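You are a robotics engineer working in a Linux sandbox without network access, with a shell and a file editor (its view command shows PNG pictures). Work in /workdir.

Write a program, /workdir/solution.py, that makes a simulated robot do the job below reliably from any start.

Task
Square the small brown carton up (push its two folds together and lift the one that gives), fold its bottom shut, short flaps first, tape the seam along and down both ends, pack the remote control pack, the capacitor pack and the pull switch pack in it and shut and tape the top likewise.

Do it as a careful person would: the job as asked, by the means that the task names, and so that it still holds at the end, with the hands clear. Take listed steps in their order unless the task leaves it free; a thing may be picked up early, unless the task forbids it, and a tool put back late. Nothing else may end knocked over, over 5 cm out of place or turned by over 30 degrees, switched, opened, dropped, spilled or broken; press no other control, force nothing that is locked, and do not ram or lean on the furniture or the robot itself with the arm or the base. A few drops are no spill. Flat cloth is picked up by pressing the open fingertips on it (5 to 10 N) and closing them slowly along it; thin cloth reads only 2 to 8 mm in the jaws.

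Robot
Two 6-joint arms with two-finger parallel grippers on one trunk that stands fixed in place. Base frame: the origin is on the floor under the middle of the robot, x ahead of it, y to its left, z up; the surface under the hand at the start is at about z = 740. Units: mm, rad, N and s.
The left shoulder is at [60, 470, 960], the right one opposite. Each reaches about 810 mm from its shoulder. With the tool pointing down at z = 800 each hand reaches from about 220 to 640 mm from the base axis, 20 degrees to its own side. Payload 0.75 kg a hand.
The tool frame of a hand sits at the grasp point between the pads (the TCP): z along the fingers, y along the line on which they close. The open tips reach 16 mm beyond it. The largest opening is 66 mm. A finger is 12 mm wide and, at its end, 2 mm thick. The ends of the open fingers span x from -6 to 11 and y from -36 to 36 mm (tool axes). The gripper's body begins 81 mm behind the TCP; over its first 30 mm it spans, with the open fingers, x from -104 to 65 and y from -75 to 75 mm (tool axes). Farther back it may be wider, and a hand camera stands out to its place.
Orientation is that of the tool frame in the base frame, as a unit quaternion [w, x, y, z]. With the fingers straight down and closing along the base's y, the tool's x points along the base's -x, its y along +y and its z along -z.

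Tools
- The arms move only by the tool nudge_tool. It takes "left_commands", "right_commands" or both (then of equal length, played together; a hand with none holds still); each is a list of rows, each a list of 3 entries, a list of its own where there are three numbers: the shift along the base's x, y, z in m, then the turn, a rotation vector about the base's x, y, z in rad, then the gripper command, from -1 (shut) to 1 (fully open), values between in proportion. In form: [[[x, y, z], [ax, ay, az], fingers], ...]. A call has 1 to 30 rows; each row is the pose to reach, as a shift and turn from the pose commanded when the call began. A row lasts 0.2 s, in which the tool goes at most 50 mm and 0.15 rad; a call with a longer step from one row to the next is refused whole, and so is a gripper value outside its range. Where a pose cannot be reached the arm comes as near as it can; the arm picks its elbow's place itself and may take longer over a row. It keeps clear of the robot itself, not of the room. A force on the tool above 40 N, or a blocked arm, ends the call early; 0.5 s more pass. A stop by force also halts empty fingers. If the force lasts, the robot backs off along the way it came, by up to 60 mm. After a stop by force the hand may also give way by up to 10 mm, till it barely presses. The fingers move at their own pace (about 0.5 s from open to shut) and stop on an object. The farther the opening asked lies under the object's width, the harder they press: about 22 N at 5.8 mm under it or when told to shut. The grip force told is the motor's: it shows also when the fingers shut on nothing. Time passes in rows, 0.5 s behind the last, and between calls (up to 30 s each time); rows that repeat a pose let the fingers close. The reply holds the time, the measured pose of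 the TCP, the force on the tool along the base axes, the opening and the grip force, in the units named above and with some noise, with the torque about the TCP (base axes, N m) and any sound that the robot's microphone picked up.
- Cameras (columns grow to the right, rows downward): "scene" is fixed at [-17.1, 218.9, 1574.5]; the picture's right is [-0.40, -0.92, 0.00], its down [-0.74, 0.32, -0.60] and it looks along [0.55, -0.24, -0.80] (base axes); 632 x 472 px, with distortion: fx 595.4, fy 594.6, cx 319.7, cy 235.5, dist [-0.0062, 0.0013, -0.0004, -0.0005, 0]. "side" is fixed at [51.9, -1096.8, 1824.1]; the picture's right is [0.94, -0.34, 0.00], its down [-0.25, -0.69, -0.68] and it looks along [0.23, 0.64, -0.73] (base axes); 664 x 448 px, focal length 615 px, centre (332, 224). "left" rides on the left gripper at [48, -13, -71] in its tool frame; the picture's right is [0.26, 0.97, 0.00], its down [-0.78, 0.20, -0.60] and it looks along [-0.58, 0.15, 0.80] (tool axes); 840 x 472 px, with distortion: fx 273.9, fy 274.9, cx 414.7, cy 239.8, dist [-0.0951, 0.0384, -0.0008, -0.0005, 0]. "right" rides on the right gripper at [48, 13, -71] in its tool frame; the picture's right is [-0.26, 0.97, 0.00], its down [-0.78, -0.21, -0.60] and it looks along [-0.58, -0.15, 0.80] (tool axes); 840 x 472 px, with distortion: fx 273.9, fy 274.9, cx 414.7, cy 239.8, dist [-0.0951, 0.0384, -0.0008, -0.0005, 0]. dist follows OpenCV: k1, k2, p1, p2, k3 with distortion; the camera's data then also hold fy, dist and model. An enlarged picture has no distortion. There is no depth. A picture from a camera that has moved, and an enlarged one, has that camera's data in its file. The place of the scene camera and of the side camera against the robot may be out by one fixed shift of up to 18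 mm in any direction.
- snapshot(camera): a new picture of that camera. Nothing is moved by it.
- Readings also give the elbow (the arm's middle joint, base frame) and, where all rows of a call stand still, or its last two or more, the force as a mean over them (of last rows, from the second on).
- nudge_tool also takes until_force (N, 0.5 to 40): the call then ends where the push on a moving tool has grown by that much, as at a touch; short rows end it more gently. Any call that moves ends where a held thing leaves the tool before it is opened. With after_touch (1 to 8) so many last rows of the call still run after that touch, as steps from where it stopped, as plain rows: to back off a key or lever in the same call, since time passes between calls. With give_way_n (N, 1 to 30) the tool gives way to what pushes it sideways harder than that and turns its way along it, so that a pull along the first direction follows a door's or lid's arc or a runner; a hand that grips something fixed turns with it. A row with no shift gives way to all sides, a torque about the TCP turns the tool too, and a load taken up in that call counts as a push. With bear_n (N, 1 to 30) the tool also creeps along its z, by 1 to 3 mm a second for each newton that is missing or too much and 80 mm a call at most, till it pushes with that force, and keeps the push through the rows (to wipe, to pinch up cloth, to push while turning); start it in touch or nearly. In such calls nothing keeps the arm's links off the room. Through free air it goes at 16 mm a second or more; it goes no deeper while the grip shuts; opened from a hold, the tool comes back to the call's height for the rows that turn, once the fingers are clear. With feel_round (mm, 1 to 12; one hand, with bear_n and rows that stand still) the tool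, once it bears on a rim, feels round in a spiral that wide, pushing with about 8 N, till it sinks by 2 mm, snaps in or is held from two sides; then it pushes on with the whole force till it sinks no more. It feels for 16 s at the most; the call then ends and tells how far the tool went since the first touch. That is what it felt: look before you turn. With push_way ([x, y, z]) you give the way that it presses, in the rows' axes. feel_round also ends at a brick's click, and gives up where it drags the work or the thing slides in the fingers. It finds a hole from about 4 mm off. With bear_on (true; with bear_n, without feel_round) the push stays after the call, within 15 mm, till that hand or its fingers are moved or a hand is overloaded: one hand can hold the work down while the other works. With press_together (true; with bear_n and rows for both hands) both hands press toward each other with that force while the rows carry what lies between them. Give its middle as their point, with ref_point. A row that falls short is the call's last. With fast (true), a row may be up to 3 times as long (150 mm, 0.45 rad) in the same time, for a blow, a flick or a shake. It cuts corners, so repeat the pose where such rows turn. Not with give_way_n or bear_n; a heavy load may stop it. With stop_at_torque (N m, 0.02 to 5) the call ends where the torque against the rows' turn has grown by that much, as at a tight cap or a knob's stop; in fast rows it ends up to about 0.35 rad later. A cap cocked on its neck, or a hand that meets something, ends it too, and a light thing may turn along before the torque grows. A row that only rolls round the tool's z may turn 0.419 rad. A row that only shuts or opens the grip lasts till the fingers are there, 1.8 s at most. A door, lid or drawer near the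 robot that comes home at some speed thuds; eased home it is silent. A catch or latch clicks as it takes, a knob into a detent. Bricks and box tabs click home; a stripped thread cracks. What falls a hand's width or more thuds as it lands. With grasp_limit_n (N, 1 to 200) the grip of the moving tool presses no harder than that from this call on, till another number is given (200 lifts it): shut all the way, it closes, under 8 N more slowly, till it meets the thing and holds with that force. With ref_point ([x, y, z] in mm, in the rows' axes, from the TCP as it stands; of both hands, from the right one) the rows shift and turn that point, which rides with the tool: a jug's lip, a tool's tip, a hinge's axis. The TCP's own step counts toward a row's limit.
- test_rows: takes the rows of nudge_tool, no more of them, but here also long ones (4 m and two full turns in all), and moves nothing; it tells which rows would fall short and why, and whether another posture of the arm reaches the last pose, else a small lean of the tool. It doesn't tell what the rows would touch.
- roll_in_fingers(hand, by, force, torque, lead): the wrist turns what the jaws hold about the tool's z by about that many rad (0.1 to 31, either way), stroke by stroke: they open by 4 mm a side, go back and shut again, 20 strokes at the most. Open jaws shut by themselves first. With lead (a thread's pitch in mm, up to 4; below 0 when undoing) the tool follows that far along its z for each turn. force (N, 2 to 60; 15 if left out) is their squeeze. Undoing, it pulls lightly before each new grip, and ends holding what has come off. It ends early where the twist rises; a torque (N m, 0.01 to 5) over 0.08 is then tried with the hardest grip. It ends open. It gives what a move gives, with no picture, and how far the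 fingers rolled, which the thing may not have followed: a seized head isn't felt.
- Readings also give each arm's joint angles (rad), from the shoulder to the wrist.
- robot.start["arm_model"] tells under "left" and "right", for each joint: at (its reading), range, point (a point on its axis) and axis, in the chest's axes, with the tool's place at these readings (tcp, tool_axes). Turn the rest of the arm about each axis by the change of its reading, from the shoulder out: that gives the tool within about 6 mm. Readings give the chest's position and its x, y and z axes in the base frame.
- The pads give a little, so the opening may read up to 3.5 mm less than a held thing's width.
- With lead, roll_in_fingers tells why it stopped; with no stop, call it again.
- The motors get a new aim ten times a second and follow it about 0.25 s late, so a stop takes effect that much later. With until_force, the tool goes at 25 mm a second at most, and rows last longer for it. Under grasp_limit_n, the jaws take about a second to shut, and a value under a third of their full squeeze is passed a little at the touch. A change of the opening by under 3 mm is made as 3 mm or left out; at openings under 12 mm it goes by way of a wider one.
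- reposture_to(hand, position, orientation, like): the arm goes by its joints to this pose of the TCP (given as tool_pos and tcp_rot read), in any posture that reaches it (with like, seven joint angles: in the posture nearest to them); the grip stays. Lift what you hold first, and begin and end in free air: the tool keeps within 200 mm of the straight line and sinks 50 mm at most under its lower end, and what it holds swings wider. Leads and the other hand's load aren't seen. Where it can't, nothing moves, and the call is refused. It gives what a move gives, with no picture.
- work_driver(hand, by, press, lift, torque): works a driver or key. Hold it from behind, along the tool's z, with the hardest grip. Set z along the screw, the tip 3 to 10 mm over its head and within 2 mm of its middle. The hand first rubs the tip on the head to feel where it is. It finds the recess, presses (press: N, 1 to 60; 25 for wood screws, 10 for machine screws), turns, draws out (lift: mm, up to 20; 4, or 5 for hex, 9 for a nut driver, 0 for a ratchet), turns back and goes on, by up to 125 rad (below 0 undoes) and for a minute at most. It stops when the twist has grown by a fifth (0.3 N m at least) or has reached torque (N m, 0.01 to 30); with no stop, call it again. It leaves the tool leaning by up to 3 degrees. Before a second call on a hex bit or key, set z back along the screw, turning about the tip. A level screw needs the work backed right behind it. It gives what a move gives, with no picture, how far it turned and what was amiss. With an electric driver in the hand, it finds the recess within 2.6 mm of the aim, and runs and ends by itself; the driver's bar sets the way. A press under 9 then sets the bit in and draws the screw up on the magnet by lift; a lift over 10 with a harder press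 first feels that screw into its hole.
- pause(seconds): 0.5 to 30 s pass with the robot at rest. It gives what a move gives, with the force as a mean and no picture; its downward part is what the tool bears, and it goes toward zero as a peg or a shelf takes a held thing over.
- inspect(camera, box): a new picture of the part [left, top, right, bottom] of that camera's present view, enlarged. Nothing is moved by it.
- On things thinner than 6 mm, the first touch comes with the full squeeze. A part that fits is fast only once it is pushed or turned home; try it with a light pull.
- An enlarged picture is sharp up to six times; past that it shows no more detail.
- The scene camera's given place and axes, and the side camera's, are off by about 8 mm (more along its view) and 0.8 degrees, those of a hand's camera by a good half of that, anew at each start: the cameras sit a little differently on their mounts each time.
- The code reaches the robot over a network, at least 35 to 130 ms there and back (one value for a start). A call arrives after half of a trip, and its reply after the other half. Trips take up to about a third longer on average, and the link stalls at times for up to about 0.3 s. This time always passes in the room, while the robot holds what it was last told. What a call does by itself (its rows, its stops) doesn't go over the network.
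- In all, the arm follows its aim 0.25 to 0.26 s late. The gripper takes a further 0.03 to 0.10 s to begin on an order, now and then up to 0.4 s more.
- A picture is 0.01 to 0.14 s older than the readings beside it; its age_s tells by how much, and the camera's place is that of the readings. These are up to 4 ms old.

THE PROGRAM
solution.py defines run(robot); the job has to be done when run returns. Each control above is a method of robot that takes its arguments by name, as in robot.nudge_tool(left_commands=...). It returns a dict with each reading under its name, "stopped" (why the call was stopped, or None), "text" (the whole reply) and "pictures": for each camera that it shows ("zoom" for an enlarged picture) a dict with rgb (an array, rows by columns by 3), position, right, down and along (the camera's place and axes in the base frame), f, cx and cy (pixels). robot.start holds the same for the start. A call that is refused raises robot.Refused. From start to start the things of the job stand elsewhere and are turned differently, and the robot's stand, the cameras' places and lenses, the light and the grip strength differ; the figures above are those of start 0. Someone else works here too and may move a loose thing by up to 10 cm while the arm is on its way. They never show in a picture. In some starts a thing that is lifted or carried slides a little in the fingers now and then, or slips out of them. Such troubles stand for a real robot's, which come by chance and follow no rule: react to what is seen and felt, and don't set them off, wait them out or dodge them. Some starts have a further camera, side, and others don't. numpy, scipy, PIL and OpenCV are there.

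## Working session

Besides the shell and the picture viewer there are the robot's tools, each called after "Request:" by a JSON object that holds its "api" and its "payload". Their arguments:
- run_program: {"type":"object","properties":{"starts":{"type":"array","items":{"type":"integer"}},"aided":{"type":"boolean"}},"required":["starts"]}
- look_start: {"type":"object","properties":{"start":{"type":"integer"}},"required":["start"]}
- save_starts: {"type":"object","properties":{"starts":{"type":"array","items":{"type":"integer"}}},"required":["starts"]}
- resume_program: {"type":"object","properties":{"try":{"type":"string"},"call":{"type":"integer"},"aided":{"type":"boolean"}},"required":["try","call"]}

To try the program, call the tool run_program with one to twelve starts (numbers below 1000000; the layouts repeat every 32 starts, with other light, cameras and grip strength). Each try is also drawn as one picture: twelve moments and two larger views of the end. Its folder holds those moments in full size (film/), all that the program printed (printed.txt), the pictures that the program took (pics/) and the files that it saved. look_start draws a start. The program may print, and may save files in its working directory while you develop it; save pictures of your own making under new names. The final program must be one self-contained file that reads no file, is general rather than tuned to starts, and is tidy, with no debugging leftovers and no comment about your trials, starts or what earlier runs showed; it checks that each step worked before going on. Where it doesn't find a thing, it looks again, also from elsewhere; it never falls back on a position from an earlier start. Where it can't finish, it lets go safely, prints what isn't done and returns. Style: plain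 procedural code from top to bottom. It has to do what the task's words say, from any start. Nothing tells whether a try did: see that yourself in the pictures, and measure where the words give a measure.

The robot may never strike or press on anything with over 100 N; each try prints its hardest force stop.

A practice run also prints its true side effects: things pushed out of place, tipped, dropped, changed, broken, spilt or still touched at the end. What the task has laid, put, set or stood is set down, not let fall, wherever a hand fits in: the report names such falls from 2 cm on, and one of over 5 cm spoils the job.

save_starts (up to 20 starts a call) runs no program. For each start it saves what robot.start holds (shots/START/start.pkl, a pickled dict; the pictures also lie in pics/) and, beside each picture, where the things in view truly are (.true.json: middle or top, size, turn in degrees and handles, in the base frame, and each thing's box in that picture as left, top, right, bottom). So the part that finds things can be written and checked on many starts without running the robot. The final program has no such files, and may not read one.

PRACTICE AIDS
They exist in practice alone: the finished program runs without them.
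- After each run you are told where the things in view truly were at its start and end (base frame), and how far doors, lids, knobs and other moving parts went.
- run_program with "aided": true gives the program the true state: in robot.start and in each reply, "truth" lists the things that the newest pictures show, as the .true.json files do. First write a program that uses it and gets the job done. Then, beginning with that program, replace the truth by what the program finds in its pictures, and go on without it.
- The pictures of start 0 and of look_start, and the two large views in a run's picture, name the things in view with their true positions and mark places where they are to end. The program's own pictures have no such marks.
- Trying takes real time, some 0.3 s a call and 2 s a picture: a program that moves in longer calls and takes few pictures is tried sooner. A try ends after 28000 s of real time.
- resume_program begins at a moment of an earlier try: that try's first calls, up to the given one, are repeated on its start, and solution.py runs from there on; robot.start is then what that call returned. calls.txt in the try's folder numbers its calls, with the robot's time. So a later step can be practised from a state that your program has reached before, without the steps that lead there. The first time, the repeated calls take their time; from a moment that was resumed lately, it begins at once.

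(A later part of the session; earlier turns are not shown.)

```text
truly, at the end (base frame, mm): small brown carton middle [407.0, -58.0, 792.0], turned -138.0 degrees; remote control pack middle [397.0, -8.0, 762.0], turned -135.0 degrees; small brown carton inside top [356.0, -1.0, 748.0], turned -138.0 degrees; capacitor pack middle [378.0, 64.0, 766.0], turned -135.0 degrees; pull switch pack middle [305.0, 4.0, 764.0], turned -138.0 degrees; red tape gun middle [416.0, 383.0, 769.0], turned 14.0 degrees; small brown carton left top flap middle [410.0, 47.0, 839.0], turned to 90.1 degrees (shut 90.0, open 0.0); small brown carton right top flap middle [300.0, -50.0, 839.0], turned to 90.1 degrees (shut 90.0, open 0.0); small brown carton back top flap middle [328.0, 26.0, 843.0], turned to 90.3 degrees (shut 90.0, open 0.0); small brown carton left wall middle [438.0, 74.0, 792.0], turned to 88.9 degrees (shut 90.0, open 0.0); small brown carton right wall middle [272.0, -76.0, 792.0], turned to 88.9 degrees (shut 90.0, open 0.0); small brown carton back wall middle [302.0, 55.0, 792.0], turned to 91.1 degrees (shut 90.0, open 0.0); small brown carton front top flap middle [382.0, -29.0, 843.0], turned to 90.3 degrees (shut 90.0, open 0.0); small brown carton left bottom flap middle [410.0, 47.0, 745.0], turned to 89.7 degrees (shut 90.0, open 0.0); small brown carton back bottom flap middle [328.0, 26.0, 742.0], turned to 90.0 degrees (shut 90.0, open 0.0); blue plug middle [604.0, -458.0, 746.0], turned 179.0 degrees
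truly, parts that move: small brown carton back top flap turns from 90 (shut) to 0 (open) degrees: 0 at the start, -129.7 to 90.4 on the way, 90.3 at the end; small brown carton right wall turns from 90 (shut) to 0 (open) degrees: 2 at the start, 2 to 135 on the way, 88.9 at the end; small brown carton left wall turns from 90 (shut) to 0 (open) degrees: 2 at the start, 2 to 135 on the way, 88.9 at the end; small brown carton left bottom flap turns from 90 (shut) to 0 (open) degrees: 0 at the start, -2.7 to 141.6 on the way, 89.7 at the end; small brown carton back wall turns from 90 (shut) to 0 (open) degrees: 178 at the start, 45 to 178 on the way, 91.1 at the end; small brown carton front bottom flap turns from 90 (shut) to 0 (open) degrees: 0 at the start, -1.5 to 90.4 on the way, 90 at the end; small brown carton left top flap turns from 90 (shut) to 0 (open) degrees: 0 at the start, -4.5 to 134.4 on the way, 90.1 at the end; small brown carton right bottom flap turns from 90 (shut) to 0 (open) degrees: -0 at the start, -3.4 to 141.8 on the way, 89.7 at the end

start 210: the program ran to its end; ended at 1032 s after 545 calls; force stops 0; side effects: none; picture: runs/127_start210/film.png
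truly, at the start (base frame, mm): small brown carton middle [389.0, 55.0, 742.0], turned -90.0 degrees; remote control pack middle [618.0, -110.0, 755.0], turned -73.0 degrees; small brown carton inside top [344.0, 55.0, 818.0], turned -90.0 degrees; capacitor pack middle [628.0, -284.0, 759.0], turned -92.0 degrees; pull switch pack middle [560.0, -266.0, 757.0], turned -87.0 degrees; small brown carton left bottom flap middle [304.0, 90.0, 748.0], turned to 0.0 degrees (shut 90.0, open 0.0); small brown carton left wall middle [389.0, 90.0, 748.0], turned to 2.0 degrees (shut 90.0, open 0.0); small brown carton front bottom flap middle [300.0, 55.0, 742.0], turned to 0.0 degrees (shut 90.0, open 0.0); small brown carton left top flap middle [474.0, 90.0, 748.0], turned to 0.0 degrees (shut 90.0, open 0.0); small brown carton front top flap middle [478.0, 54.0, 742.0], turned to 0.0 degrees (shut 90.0, open 0.0); small brown carton back bottom flap middle [300.0, -95.0, 751.0], turned to 0.0 degrees (shut 90.0, open 0.0); small brown carton right bottom flap middle [304.0, -130.0, 744.0], turned to -0.0 degrees (shut 90.0, open 0.0); small brown carton back wall middle [389.0, -95.0, 751.0], turned to 178.0 degrees (shut 90.0, open 0.0); small brown carton right wall middle [389.0, -131.0, 744.0], turned to 2.0 degrees (shut 90.0, open 0.0); small brown carton back top flap middle [478.0, -95.0, 751.0], turned to 0.0 degrees (shut 90.0, open 0.0); small brown carton right top flap middle [474.0, -131.0, 744.0], turned to -0.0 degrees (shut 90.0, open 0.0)
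truly, at the end (base frame, mm): small brown carton middle [407.0, -50.0, 792.0], turned -138.0 degrees; remote control pack middle [393.0, -3.0, 762.0], turned -135.0 degrees; small brown carton inside top [355.0, 6.0, 748.0], turned -138.0 degrees; capacitor pack middle [371.0, 66.0, 766.0], turned -134.0 degrees; pull switch pack middle [307.0, 12.0, 764.0], turned -136.0 degrees; red tape gun middle [451.0, 339.0, 769.0], turned 22.0 degrees; small brown carton left top flap middle [409.0, 55.0, 839.0], turned to 90.0 degrees (shut 90.0, open 0.0); small brown carton right top flap middle [300.0, -44.0, 839.0], turned to 90.0 degrees (shut 90.0, open 0.0); small brown carton back top flap middle [327.0, 33.0, 843.0], turned to 90.3 degrees (shut 90.0, open 0.0); small brown carton left wall middle [437.0, 81.0, 792.0], turned to 88.9 degrees (shut 90.0, open 0.0); small brown carton back wall middle [301.0, 61.0, 792.0], turned to 91.1 degrees (shut 90.0, open 0.0); small brown carton front top flap middle [381.0, -22.0, 843.0], turned to 90.3 degrees (shut 90.0, open 0.0); small brown carton right wall middle [272.0, -70.0, 792.0], turned to 88.9 degrees (shut 90.0, open 0.0); small brown carton left bottom flap middle [409.0, 55.0, 745.0], turned to 89.7 degrees (shut 90.0, open 0.0); small brown carton back bottom flap middle [327.0, 33.0, 742.0], turned to 90.0 degrees (shut 90.0, open 0.0); small brown carton front bottom flap middle [381.0, -22.0, 742.0], turned to 90.0 degrees (shut 90.0, open 0.0)
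truly, parts that move: small brown carton left bottom flap turns from 90 (shut) to 0 (open) degrees: 0 at the start, 0 to 141.7 on the way, 89.7 at the end; small brown carton left wall turns from 90 (shut) to 0 (open) degrees: 2 at the start, 2 to 135 on the way, 88.9 at the end; small brown carton front bottom flap turns from 90 (shut) to 0 (open) degrees: 0 at the start, 0 to 90.5 on the way, 90 at the end; small brown carton left top flap turns from 90 (shut) to 0 (open) degrees: 0 at the start, -2.3 to 134.4 on the way, 90 at the end; small brown carton front top flap turns from 90 (shut) to 0 (open) degrees: 0 at the start, -134.3 to 90.3 on the way, 90.3 at the end; small brown carton back bottom flap turns from 90 (shut) to 0 (open) degrees: 0 at the start, 0 to 90.4 on the way, 90 at the end; small brown carton right bottom flap turns from 90 (shut) to 0 (open) degrees: -0 at the start, -4.6 to 141 on the way, 89.7 at the end; small brown carton back wall turns from 90 (shut) to 0 (open) degrees: 178 at the start, 45 to 178 on the way, 91.1 at the end
While trying to pack the pull switch pack: an arm was stopped: stopped in row 5 (right hand): the held thing left the tool; the commanded pose is now the measured one

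start 211: the program ran to its end; ended at 921 s after 473 calls; force stops 0; side effects: none; picture: runs/127_start211/film.png
truly, at the start (base frame, mm): small brown carton middle [432.0, 70.0, 742.0], turned -120.0 degrees; remote control pack middle [653.0, -93.0, 755.0], turned -109.0 degrees; small brown carton inside top [393.0, 92.0, 818.0], turned -120.0 degrees; capacitor pack middle [623.0, -253.0, 759.0], turned -83.0 degrees; pull switch pack middle [515.0, -291.0, 757.0], turned -105.0 degrees; small brown carton left bottom flap middle [376.0, 142.0, 748.0], turned to 0.0 degrees (shut 90.0, open 0.0); small brown carton right wall middle [340.0, -91.0, 744.0], turned to 2.0 degrees (shut 90.0, open 0.0); small brown carton back wall middle [358.0, -61.0, 751.0], turned to 178.0 degrees (shut 90.0, open 0.0); small brown carton front bottom flap middle [355.0, 114.0, 742.0], turned to 0.0 degrees (shut 90.0, open 0.0); small brown carton right top flap middle [414.0, -133.0, 744.0], turned to -0.0 degrees (shut 90.0, open 0.0); small brown carton back top flap middle [435.0, -104.0, 751.0], turned to 0.0 degrees (shut 90.0, open 0.0); small brown carton right bottom flap middle [267.0, -49.0, 744.0], turned to -0.0 degrees (shut 90.0, open 0.0); small brown carton back bottom flap middle [281.0, -17.0, 751.0], turned to 0.0 degrees (shut 90.0, open 0.0); small brown carton left wall middle [449.0, 100.0, 748.0], turned to 2.0 degrees (shut 90.0, open 0.0); small brown carton left top flap middle [523.0, 58.0, 748.0], turned to 0.0 degrees (shut 90.0, open 0.0); small brown carton front top flap middle [509.0, 26.0, 742.0], turned to 0.0 degrees (shut 90.0, open 0.0)
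truly, at the end (base frame, mm): small brown carton middle [405.0, -54.0, 792.0], turned -136.0 degrees; remote control pack middle [397.0, -7.0, 762.0], turned -132.0 degrees; small brown carton inside top [352.0, 1.0, 748.0], turned -136.0 degrees; capacitor pack middle [369.0, 62.0, 766.0], turned -132.0 degrees; pull switch pack middle [302.0, 4.0, 764.0], turned -135.0 degrees; red tape gun middle [449.0, 320.0, 769.0], turned -5.0 degrees; small brown carton left top flap middle [404.0, 51.0, 839.0], turned to 90.0 degrees (shut 90.0, open 0.0); small brown carton right top flap middle [298.0, -50.0, 839.0], turned to 90.0 degrees (shut 90.0, open 0.0); small brown carton back top flap middle [323.0, 27.0, 843.0], turned to 90.3 degrees (shut 90.0, open 0.0); small brown carton right wall middle [270.0, -77.0, 792.0], turned to 89.0 degrees (shut 90.0, open 0.0); small brown carton left wall middle [431.0, 78.0, 792.0], turned to 89.0 degrees (shut 90.0, open 0.0); small brown carton front top flap middle [379.0, -27.0, 843.0], turned to 90.3 degrees (shut 90.0, open 0.0); small brown carton back wall middle [297.0, 55.0, 792.0], turned to 91.0 degrees (shut 90.0, open 0.0); small brown carton left bottom flap middle [404.0, 51.0, 745.0], turned to 89.7 degrees (shut 90.0, open 0.0); small brown carton right bottom flap middle [298.0, -50.0, 745.0], turned to 89.7 degrees (shut 90.0, open 0.0); small brown carton back bottom flap middle [323.0, 27.0, 742.0], turned to 90.0 degrees (shut 90.0, open 0.0)
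truly, parts that move: small brown carton left bottom flap turns from 90 (shut) to 0 (open) degrees: 0 at the start, -0.5 to 141.3 on the way, 89.7 at the end; small brown carton right wall turns from 90 (shut) to 0 (open) degrees: 2 at the start, 2 to 135 on the way, 89 at the end; small brown carton back wall turns from 90 (shut) to 0 (open) degrees: 178 at the start, 45 to 178 on the way, 91 at the end; small brown carton front bottom flap turns from 90 (shut) to 0 (open) degrees: 0 at the start, 0 to 90.4 on the way, 90 at the end; small brown carton right top flap turns from 90 (shut) to 0 (open) degrees: -0 at the start, -5.1 to 138.8 on the way, 90 at the end; small brown carton back top flap turns from 90 (shut) to 0 (open) degrees: 0 at the start, -128.7 to 90.4 on the way, 90.3 at the end; small brown carton right bottom flap turns from 90 (shut) to 0 (open) degrees: -0 at the start, -2.5 to 140.7 on the way, 89.7 at the end; small brown carton back bottom flap turns from 90 (shut) to 0 (open) degrees: 0 at the start, 0 to 90.4 on the way, 90 at the end

start 212: the program ran to its end; ended at 934 s after 482 calls; force stops 0; side effects: none; picture: runs/127_start212/film.png
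truly, at the start (base frame, mm): small brown carton middle [428.0, 215.0, 742.0], turned -90.0 degrees; remote control pack middle [623.0, 60.0, 755.0], turned -91.0 degrees; small brown carton inside top [383.0, 215.0, 818.0], turned -90.0 degrees; capacitor pack middle [623.0, -115.0, 759.0], turned -88.0 degrees; pull switch pack middle [533.0, -125.0, 757.0], turned -91.0 degrees; small brown carton left bottom flap middle [343.0, 250.0, 748.0], turned to 0.0 degrees (shut 90.0, open 0.0); small brown carton left wall middle [428.0, 250.0, 748.0], turned to 2.0 degrees (shut 90.0, open 0.0); small brown carton front bottom flap middle [339.0, 215.0, 742.0], turned to 0.0 degrees (shut 90.0, open 0.0); small brown carton back bottom flap middle [339.0, 65.0, 751.0], turned to 0.0 degrees (shut 90.0, open 0.0); small brown carton left top flap middle [513.0, 250.0, 748.0], turned to 0.0 degrees (shut 90.0, open 0.0); small brown carton back wall middle [428.0, 65.0, 751.0], turned to 178.0 degrees (shut 90.0, open 0.0); small brown carton front top flap middle [517.0, 215.0, 742.0], turned to 0.0 degrees (shut 90.0, open 0.0); red tape gun middle [468.0, 455.0, 769.0], turned 10.0 degrees; small brown carton back top flap middle [517.0, 65.0, 751.0], turned to 0.0 degrees (shut 90.0, open 0.0)
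truly, at the end (base frame, mm): small brown carton middle [403.0, -56.0, 792.0], turned -139.0 degrees; remote control pack middle [361.0, -39.0, 762.0], turned -136.0 degrees; small brown carton inside top [352.0, 2.0, 748.0], turned -139.0 degrees; capacitor pack middle [377.0, 66.0, 766.0], turned -131.0 degrees; pull switch pack middle [300.0, 3.0, 764.0], turned -135.0 degrees; small brown carton right top flap middle [296.0, -47.0, 839.0], turned to 90.0 degrees (shut 90.0, open 0.0); red tape gun middle [464.0, 455.0, 769.0], turned 11.0 degrees; small brown carton left top flap middle [407.0, 50.0, 839.0], turned to 90.0 degrees (shut 90.0, open 0.0); small brown carton back top flap middle [325.0, 30.0, 843.0], turned to 90.3 degrees (shut 90.0, open 0.0); small brown carton front top flap middle [377.0, -27.0, 843.0], turned to 90.3 degrees (shut 90.0, open 0.0); small brown carton right wall middle [267.0, -73.0, 792.0], turned to 89.2 degrees (shut 90.0, open 0.0); small brown carton left wall middle [435.0, 75.0, 792.0], turned to 89.2 degrees (shut 90.0, open 0.0); small brown carton back wall middle [299.0, 58.0, 792.0], turned to 90.8 degrees (shut 90.0, open 0.0); small brown carton left bottom flap middle [407.0, 50.0, 745.0], turned to 89.7 degrees (shut 90.0, open 0.0); small brown carton back bottom flap middle [325.0, 30.0, 742.0], turned to 90.0 degrees (shut 90.0, open 0.0); small brown carton front bottom flap middle [377.0, -27.0, 742.0], turned to 90.0 degrees (shut 90.0, open 0.0)
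truly, parts that move: small brown carton left bottom flap turns from 90 (shut) to 0 (open) degrees: 0 at the start, -3.1 to 141.1 on the way, 89.7 at the end; small brown carton left wall turns from 90 (shut) to 0 (open) degrees: 2 at the start, 2 to 135 on the way, 89.2 at the end; small brown carton front bottom flap turns from 90 (shut) to 0 (open) degrees: 0 at the start, 0 to 90.4 on the way, 90 at the end; small brown carton back bottom flap turns from 90 (shut) to 0 (open) degrees: 0 at the start, 0 to 90.4 on the way, 90 at the end; small brown carton left top flap turns from 90 (shut) to 0 (open) degrees: 0 at the start, -4.6 to 134.4 on the way, 90 at the end; small brown carton back wall turns from 90 (shut) to 0 (open) degrees: 178 at the start, 45 to 178 on the way, 90.8 at the end; small brown carton front top flap turns from 90 (shut) to 0 (open) degrees: 0 at the start, -133.8 to 90.3 on the way, 90.3 at the end; small brown carton back top flap turns from 90 (shut) to 0 (open) degrees: 0 at the start, -130.4 to 90.4 on the way, 90.3 at the end

start 213: the program ran to its end; ended at 908 s after 467 calls; force stops 0; side effects: none; picture: runs/127_start213/film.png
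truly, at the start (base frame, mm): remote control pack middle [629.0, -77.0, 755.0], turned -84.0 degrees; small brown carton inside top [352.0, 130.0, 818.0], turned -98.0 degrees; capacitor pack middle [625.0, -253.0, 759.0], turned -76.0 degrees; pull switch pack middle [506.0, -250.0, 757.0], turned -81.0 degrees; small brown carton left wall middle [400.0, 159.0, 748.0], turned to 2.0 degrees (shut 90.0, open 0.0); small brown carton left bottom flap middle [316.0, 171.0, 748.0], turned to 0.0 degrees (shut 90.0, open 0.0); small brown carton left top flap middle [485.0, 148.0, 748.0], turned to 0.0 degrees (shut 90.0, open 0.0); small brown carton front bottom flap middle [308.0, 136.0, 742.0], turned to 0.0 degrees (shut 90.0, open 0.0); small brown carton front top flap middle [484.0, 112.0, 742.0], turned to 0.0 degrees (shut 90.0, open 0.0); small brown carton right top flap middle [455.0, -70.0, 744.0], turned to -0.0 degrees (shut 90.0, open 0.0); small brown carton back wall middle [376.0, -24.0, 751.0], turned to 178.0 degrees (shut 90.0, open 0.0); small brown carton back top flap middle [464.0, -36.0, 751.0], turned to 0.0 degrees (shut 90.0, open 0.0); small brown carton back bottom flap middle [287.0, -12.0, 751.0], turned to 0.0 degrees (shut 90.0, open 0.0); small brown carton right bottom flap middle [287.0, -48.0, 744.0], turned to -0.0 degrees (shut 90.0, open 0.0); red tape gun middle [468.0, 365.0, 769.0], turned 16.0 degrees; carton leaflet middle [813.0, 35.0, 873.0], turned -82.0 degrees
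truly, at the end (base frame, mm): small brown carton middle [398.0, -54.0, 792.0], turned -138.0 degrees; remote control pack middle [382.0, -10.0, 762.0], turned -142.0 degrees; small brown carton inside top [346.0, 3.0, 748.0], turned -138.0 degrees; capacitor pack middle [365.0, 63.0, 766.0], turned -135.0 degrees; pull switch pack middle [292.0, 4.0, 764.0], turned -136.0 degrees; red tape gun middle [472.0, 367.0, 769.0], turned 16.0 degrees; small brown carton left top flap middle [400.0, 51.0, 839.0], turned to 90.0 degrees (shut 90.0, open 0.0); small brown carton right top flap middle [290.0, -47.0, 839.0], turned to 90.0 degrees (shut 90.0, open 0.0); small brown carton back top flap middle [318.0, 30.0, 843.0], turned to 90.3 degrees (shut 90.0, open 0.0); small brown carton left wall middle [428.0, 77.0, 792.0], turned to 89.0 degrees (shut 90.0, open 0.0); small brown carton back wall middle [293.0, 58.0, 792.0], turned to 91.0 degrees (shut 90.0, open 0.0); small brown carton front top flap middle [372.0, -26.0, 843.0], turned to 90.3 degrees (shut 90.0, open 0.0); small brown carton right wall middle [263.0, -73.0, 792.0], turned to 89.0 degrees (shut 90.0, open 0.0); small brown carton left bottom flap middle [400.0, 51.0, 745.0], turned to 89.7 degrees (shut 90.0, open 0.0); small brown carton back bottom flap middle [318.0, 30.0, 742.0], turned to 90.0 degrees (shut 90.0, open 0.0); small brown carton front bottom flap middle [372.0, -26.0, 742.0], turned to 90.0 degrees (shut 90.0, open 0.0)
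truly, parts that move: small brown carton left wall turns from 90 (shut) to 0 (open) degrees: 2 at the start, 2 to 135 on the way, 89 at the end; small brown carton left bottom flap turns from 90 (shut) to 0 (open) degrees: 0 at the start, 0 to 141.1 on the way, 89.7 at the end; small brown carton left top flap turns from 90 (shut) to 0 (open) degrees: 0 at the start, -4.1 to 134.4 on the way, 90 at the end; small brown carton front bottom flap turns from 90 (shut) to 0 (open) degrees: 0 at the start, 0 to 90.4 on the way, 90 at the end; small brown carton front top flap turns from 90 (shut) to 0 (open) degrees: 0 at the start, -136 to 90.3 on the way, 90.3 at the end; small brown carton right top flap turns from 90 (shut) to 0 (open) degrees: -0 at the start, -3.7 to 138.8 on the way, 90 at the end; small brown carton back wall turns from 90 (shut) to 0 (open) degrees: 178 at the start, 45 to 178 on the way, 91 at the end; small brown carton back top flap turns from 90 (shut) to 0 (open) degrees: 0 at the start, -127.4 to 90.4 on the way, 90.3 at the end

start 214: the program ran to its end; ended at 936 s after 485 calls; force stops 0; side effects: none; picture: runs/127_start214/film.png
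truly, at the start (base frame, mm): small brown carton middle [364.0, 102.0, 742.0], turned -73.0 degrees; remote control pack middle [583.0, -15.0, 755.0], turned -80.0 degrees; small brown carton inside top [321.0, 89.0, 818.0], turned -73.0 degrees; capacitor pack middle [584.0, -210.0, 759.0], turned -82.0 degrees; pull switch pack middle [470.0, -260.0, 757.0], turned -70.0 degrees; small brown carton back bottom flap middle [323.0, -67.0, 751.0], turned to 0.0 degrees (shut 90.0, open 0.0); small brown carton back wall middle [408.0, -41.0, 751.0], turned to 178.0 degrees (shut 90.0, open 0.0); small brown carton right wall middle [418.0, -75.0, 744.0], turned to 2.0 degrees (shut 90.0, open 0.0); small brown carton left wall middle [354.0, 136.0, 748.0], turned to 2.0 degrees (shut 90.0, open 0.0); small brown carton back top flap middle [493.0, -15.0, 751.0], turned to 0.0 degrees (shut 90.0, open 0.0); small brown carton left bottom flap middle [273.0, 111.0, 748.0], turned to 0.0 degrees (shut 90.0, open 0.0); small brown carton front bottom flap middle [279.0, 76.0, 742.0], turned to 0.0 degrees (shut 90.0, open 0.0); small brown carton left top flap middle [435.0, 161.0, 748.0], turned to 0.0 degrees (shut 90.0, open 0.0); small brown carton front top flap middle [449.0, 128.0, 742.0], turned to 0.0 degrees (shut 90.0, open 0.0); red tape gun middle [421.0, 362.0, 769.0], turned 18.0 degrees
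truly, at the end (base frame, mm): small brown carton middle [407.0, -54.0, 792.0], turned -137.0 degrees; remote control pack middle [363.0, -34.0, 762.0], turned -140.0 degrees; small brown carton inside top [355.0, 2.0, 748.0], turned -137.0 degrees; capacitor pack middle [377.0, 66.0, 766.0], turned -139.0 degrees; pull switch pack middle [306.0, 10.0, 764.0], turned -139.0 degrees; red tape gun middle [418.0, 363.0, 769.0], turned 18.0 degrees; small brown carton left top flap middle [409.0, 51.0, 839.0], turned to 90.0 degrees (shut 90.0, open 0.0); small brown carton right top flap middle [300.0, -48.0, 839.0], turned to 90.0 degrees (shut 90.0, open 0.0); small brown carton back top flap middle [327.0, 29.0, 843.0], turned to 90.3 degrees (shut 90.0, open 0.0); small brown carton left wall middle [436.0, 78.0, 792.0], turned to 89.1 degrees (shut 90.0, open 0.0); small brown carton right wall middle [272.0, -74.0, 792.0], turned to 89.1 degrees (shut 90.0, open 0.0); small brown carton back wall middle [301.0, 57.0, 792.0], turned to 90.9 degrees (shut 90.0, open 0.0); small brown carton front top flap middle [381.0, -26.0, 843.0], turned to 90.3 degrees (shut 90.0, open 0.0); small brown carton left bottom flap middle [409.0, 51.0, 745.0], turned to 89.7 degrees (shut 90.0, open 0.0); small brown carton back bottom flap middle [327.0, 29.0, 742.0], turned to 90.0 degrees (shut 90.0, open 0.0); small brown carton front bottom flap middle [381.0, -26.0, 742.0], turned to 90.0 degrees (shut 90.0, open 0.0)
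truly, parts that move: small brown carton back bottom flap turns from 90 (shut) to 0 (open) degrees: 0 at the start, 0 to 90.4 on the way, 90 at the end; small brown carton back wall turns from 90 (shut) to 0 (open) degrees: 178 at the start, 45 to 178 on the way, 90.9 at the end; small brown carton right wall turns from 90 (shut) to 0 (open) degrees: 2 at the start, 2 to 135 on the way, 89.1 at the end; small brown carton left wall turns from 90 (shut) to 0 (open) degrees: 2 at the start, 2 to 135 on the way, 89.1 at the end; small brown carton back top flap turns from 90 (shut) to 0 (open) degrees: 0 at the start, -130.7 to 90.4 on the way, 90.3 at the end; small brown carton left bottom flap turns from 90 (shut) to 0 (open) degrees: 0 at the start, 0 to 141.1 on the way, 89.7 at the end; small brown carton front bottom flap turns from 90 (shut) to 0 (open) degrees: 0 at the start, 0 to 90.4 on the way, 90 at the end; small brown carton left top flap turns from 90 (shut) to 0 (open) degrees: 0 at the start, -4.1 to 134.5 on the way, 90 at the end

start 215: the program ran to its end; ended at 945 s after 468 calls; force stops 0; side effects: none; picture: runs/127_start215/film.png
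truly, at the start (base frame, mm): small brown carton middle [420.0, 36.0, 742.0], turned -103.0 degrees; remote control pack middle [575.0, -154.0, 755.0], turned -91.0 degrees; small brown carton inside top [377.0, 46.0, 818.0], turned -103.0 degrees; capacitor pack middle [573.0, -318.0, 759.0], turned -89.0 degrees; pull switch pack middle [469.0, -361.0, 757.0], turned -107.0 degrees; small brown carton left bottom flap middle [346.0, 90.0, 748.0], turned to 0.0 degrees (shut 90.0, open 0.0); small brown carton front bottom flap middle [334.0, 56.0, 742.0], turned to 0.0 degrees (shut 90.0, open 0.0); small brown carton left wall middle [429.0, 70.0, 748.0], turned to 2.0 degrees (shut 90.0, open 0.0); red tape gun middle [435.0, 244.0, 769.0], turned -2.0 degrees; small brown carton left top flap middle [511.0, 50.0, 748.0], turned to 0.0 degrees (shut 90.0, open 0.0); small brown carton back bottom flap middle [299.0, -89.0, 751.0], turned to 0.0 degrees (shut 90.0, open 0.0); small brown carton front top flap middle [507.0, 15.0, 742.0], turned to 0.0 degrees (shut 90.0, open 0.0); small brown carton right bottom flap middle [295.0, -125.0, 744.0], turned to -0.0 degrees (shut 90.0, open 0.0); small brown carton back wall middle [386.0, -110.0, 751.0], turned to 178.0 degrees (shut 90.0, open 0.0); small brown carton right wall middle [378.0, -144.0, 744.0], turned to 2.0 degrees (shut 90.0, open 0.0); small brown carton right top flap middle [460.0, -164.0, 744.0], turned to -0.0 degrees (shut 90.0, open 0.0)
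truly, at the end (base frame, mm): small brown carton middle [399.0, -56.0, 792.0], turned -138.0 degrees; remote control pack middle [386.0, -7.0, 762.0], turned -140.0 degrees; small brown carton inside top [348.0, 1.0, 748.0], turned -138.0 degrees; capacitor pack middle [370.0, 64.0, 766.0], turned -137.0 degrees; pull switch pack middle [296.0, 10.0, 764.0], turned -140.0 degrees; red tape gun middle [432.0, 244.0, 769.0], turned -4.0 degrees; small brown carton right top flap middle [292.0, -48.0, 839.0], turned to 90.0 degrees (shut 90.0, open 0.0); small brown carton left top flap middle [403.0, 50.0, 839.0], turned to 90.0 degrees (shut 90.0, open 0.0); small brown carton front top flap middle [374.0, -27.0, 843.0], turned to 90.3 degrees (shut 90.0, open 0.0); small brown carton right wall middle [264.0, -73.0, 792.0], turned to 89.2 degrees (shut 90.0, open 0.0); small brown carton back top flap middle [321.0, 29.0, 843.0], turned to 90.2 degrees (shut 90.0, open 0.0); small brown carton left wall middle [431.0, 75.0, 792.0], turned to 89.2 degrees (shut 90.0, open 0.0); small brown carton back wall middle [296.0, 58.0, 792.0], turned to 90.8 degrees (shut 90.0, open 0.0); small brown carton left bottom flap middle [403.0, 50.0, 745.0], turned to 89.7 degrees (shut 90.0, open 0.0); small brown carton front bottom flap middle [374.0, -27.0, 742.0], turned to 90.0 degrees (shut 90.0, open 0.0); teal t-shirt middle [429.0, 630.0, 762.0], its own corners (two of the hem, then the upper outer ends) [[379.0, 607.0, 743.0], [434.0, 636.0, 742.0], [462.0, 568.0, 741.0], [386.0, 745.0, 741.0]], the middle of its top edge [475.0, 665.0, 742.0], 22% lying open
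truly, parts that move: small brown carton left bottom flap turns from 90 (shut) to 0 (open) degrees: 0 at the start, 0 to 140.7 on the way, 89.7 at the end; small brown carton front bottom flap turns from 90 (shut) to 0 (open) degrees: 0 at the start, 0 to 90.4 on the way, 90 at the end; small brown carton left wall turns from 90 (shut) to 0 (open) degrees: 2 at the start, 2 to 135 on the way, 89.2 at the end; small brown carton left top flap turns from 90 (shut) to 0 (open) degrees: 0 at the start, -6.7 to 134.4 on the way, 90 at the end; small brown carton back bottom flap turns from 90 (shut) to 0 (open) degrees: 0 at the start, 0 to 90.4 on the way, 90 at the end; small brown carton front top flap turns from 90 (shut) to 0 (open) degrees: 0 at the start, -133.8 to 90.4 on the way, 90.3 at the end; small brown carton right bottom flap turns from 90 (shut) to 0 (open) degrees: -0 at the start, -4.7 to 141 on the way, 89.7 at the end; small brown carton back wall turns from 90 (shut) to 0 (open) degrees: 178 at the start, 45 to 178 on the way, 90.8 at the end
```

```bash
cd /workdir; python tools/tapepics.py /tmp/t1.png runs/127_start{198,51,206,207}; python tools/tapepics.py /tmp/t2.png runs/127_start{208,209,210,211}; python tools/tapepics.py /tmp/t3.png runs/127_start{212,213,214,215}; wc -c runs/127_*/printed.txt; cmp solution.py final_127.py && echo same
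```

```text
  0 runs/127_start198/printed.txt
  0 runs/127_start206/printed.txt
  0 runs/127_start207/printed.txt
  0 runs/127_start208/printed.txt
  0 runs/127_start209/printed.txt
167 runs/127_start210/printed.txt
  0 runs/127_start211/printed.txt
  0 runs/127_start212/printed.txt
  0 runs/127_start213/printed.txt
  0 runs/127_start214/printed.txt
  0 runs/127_start215/printed.txt
  0 runs/127_start51/printed.txt
167 total
same
```

View /tmp/t1.png

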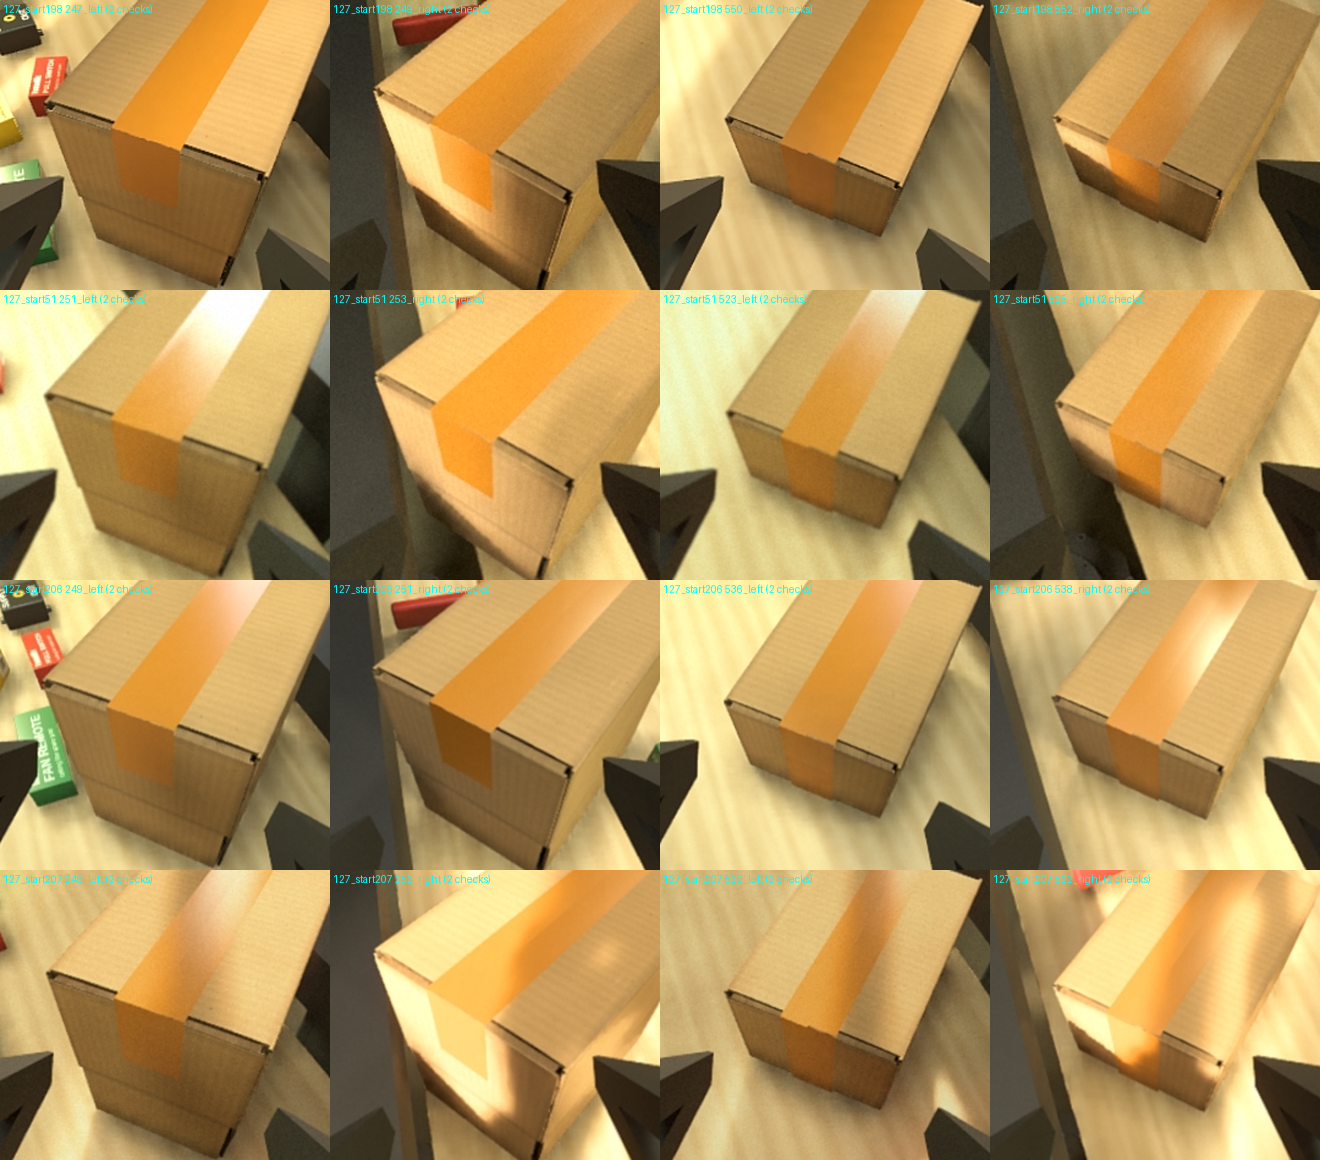

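View /tmp/t2.png

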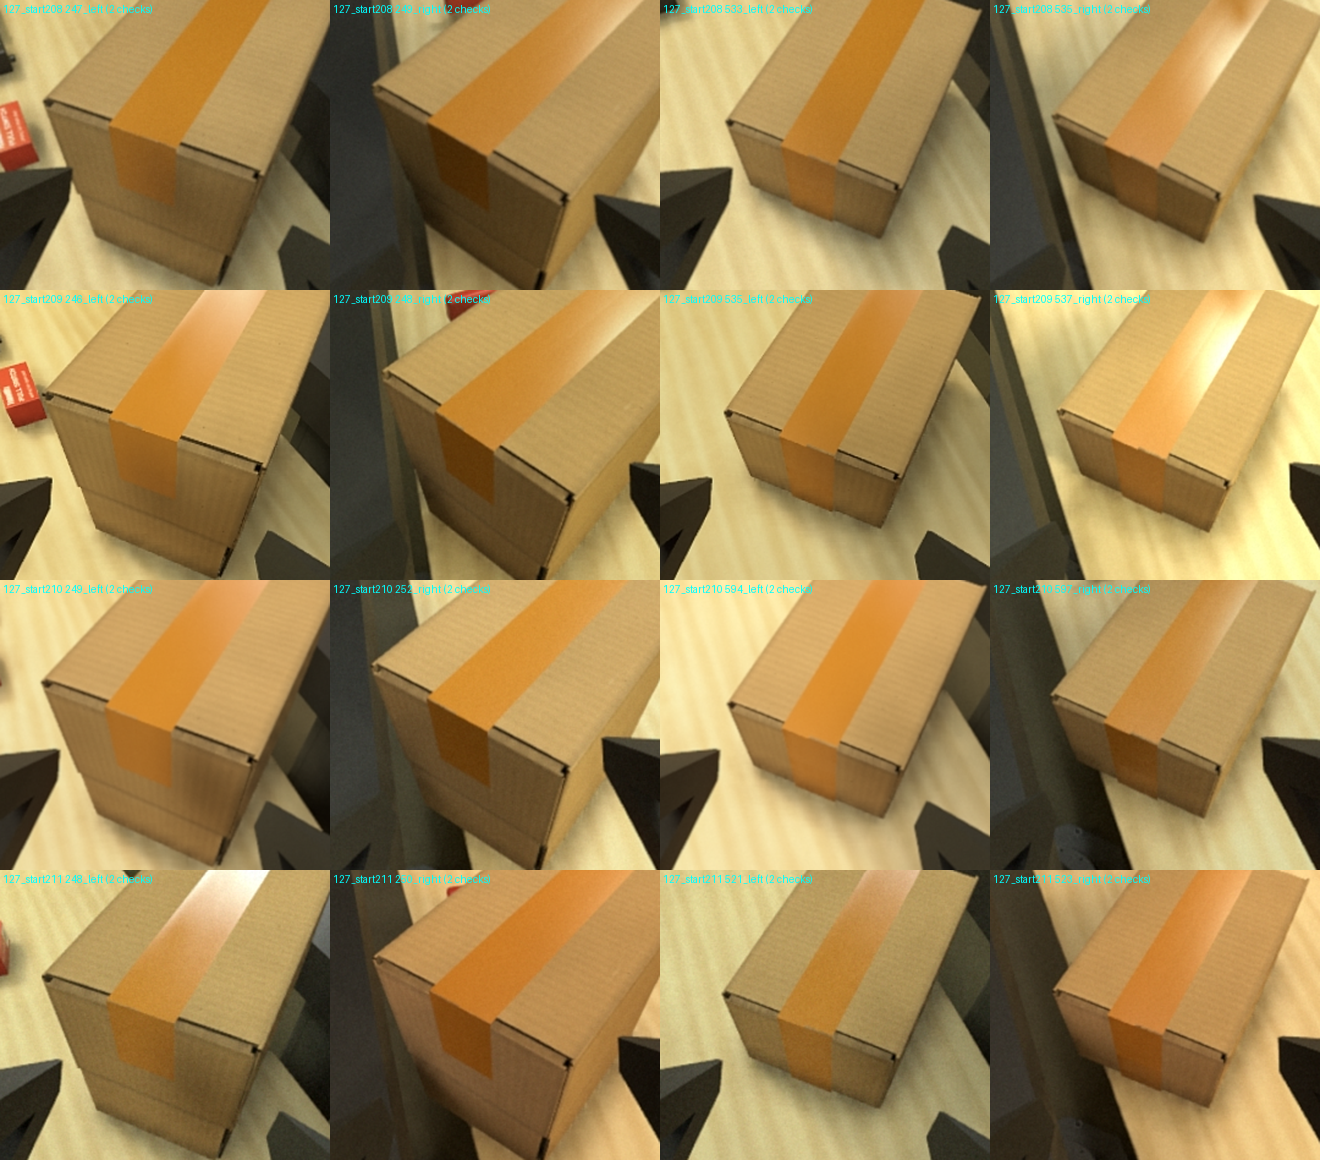

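View /tmp/t3.png

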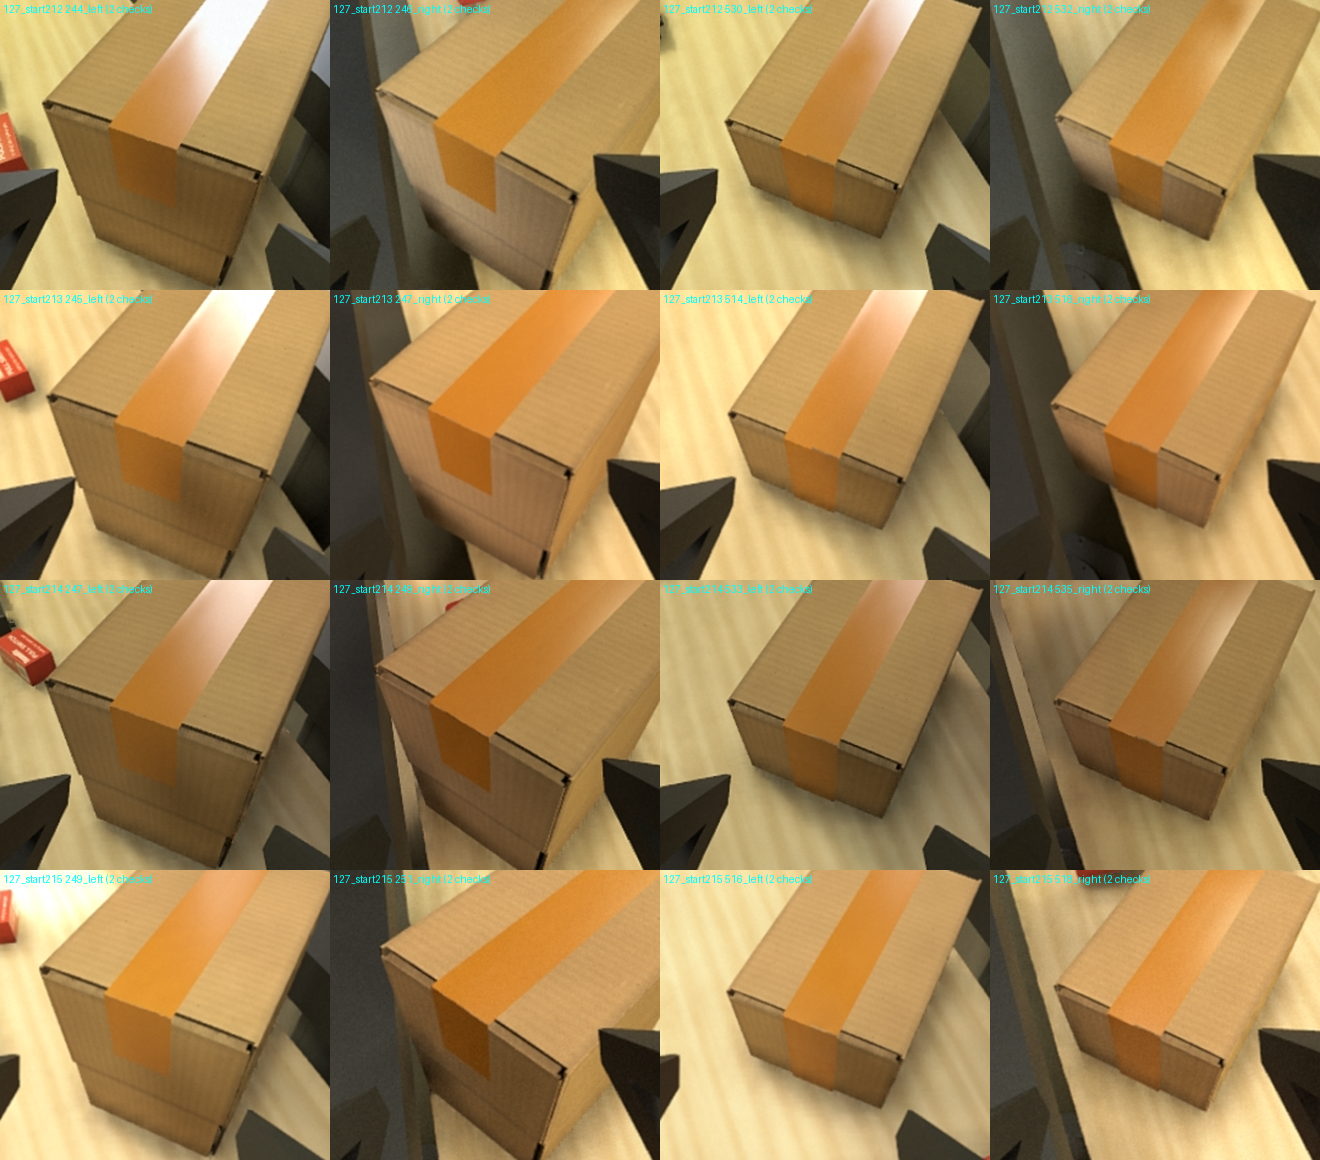

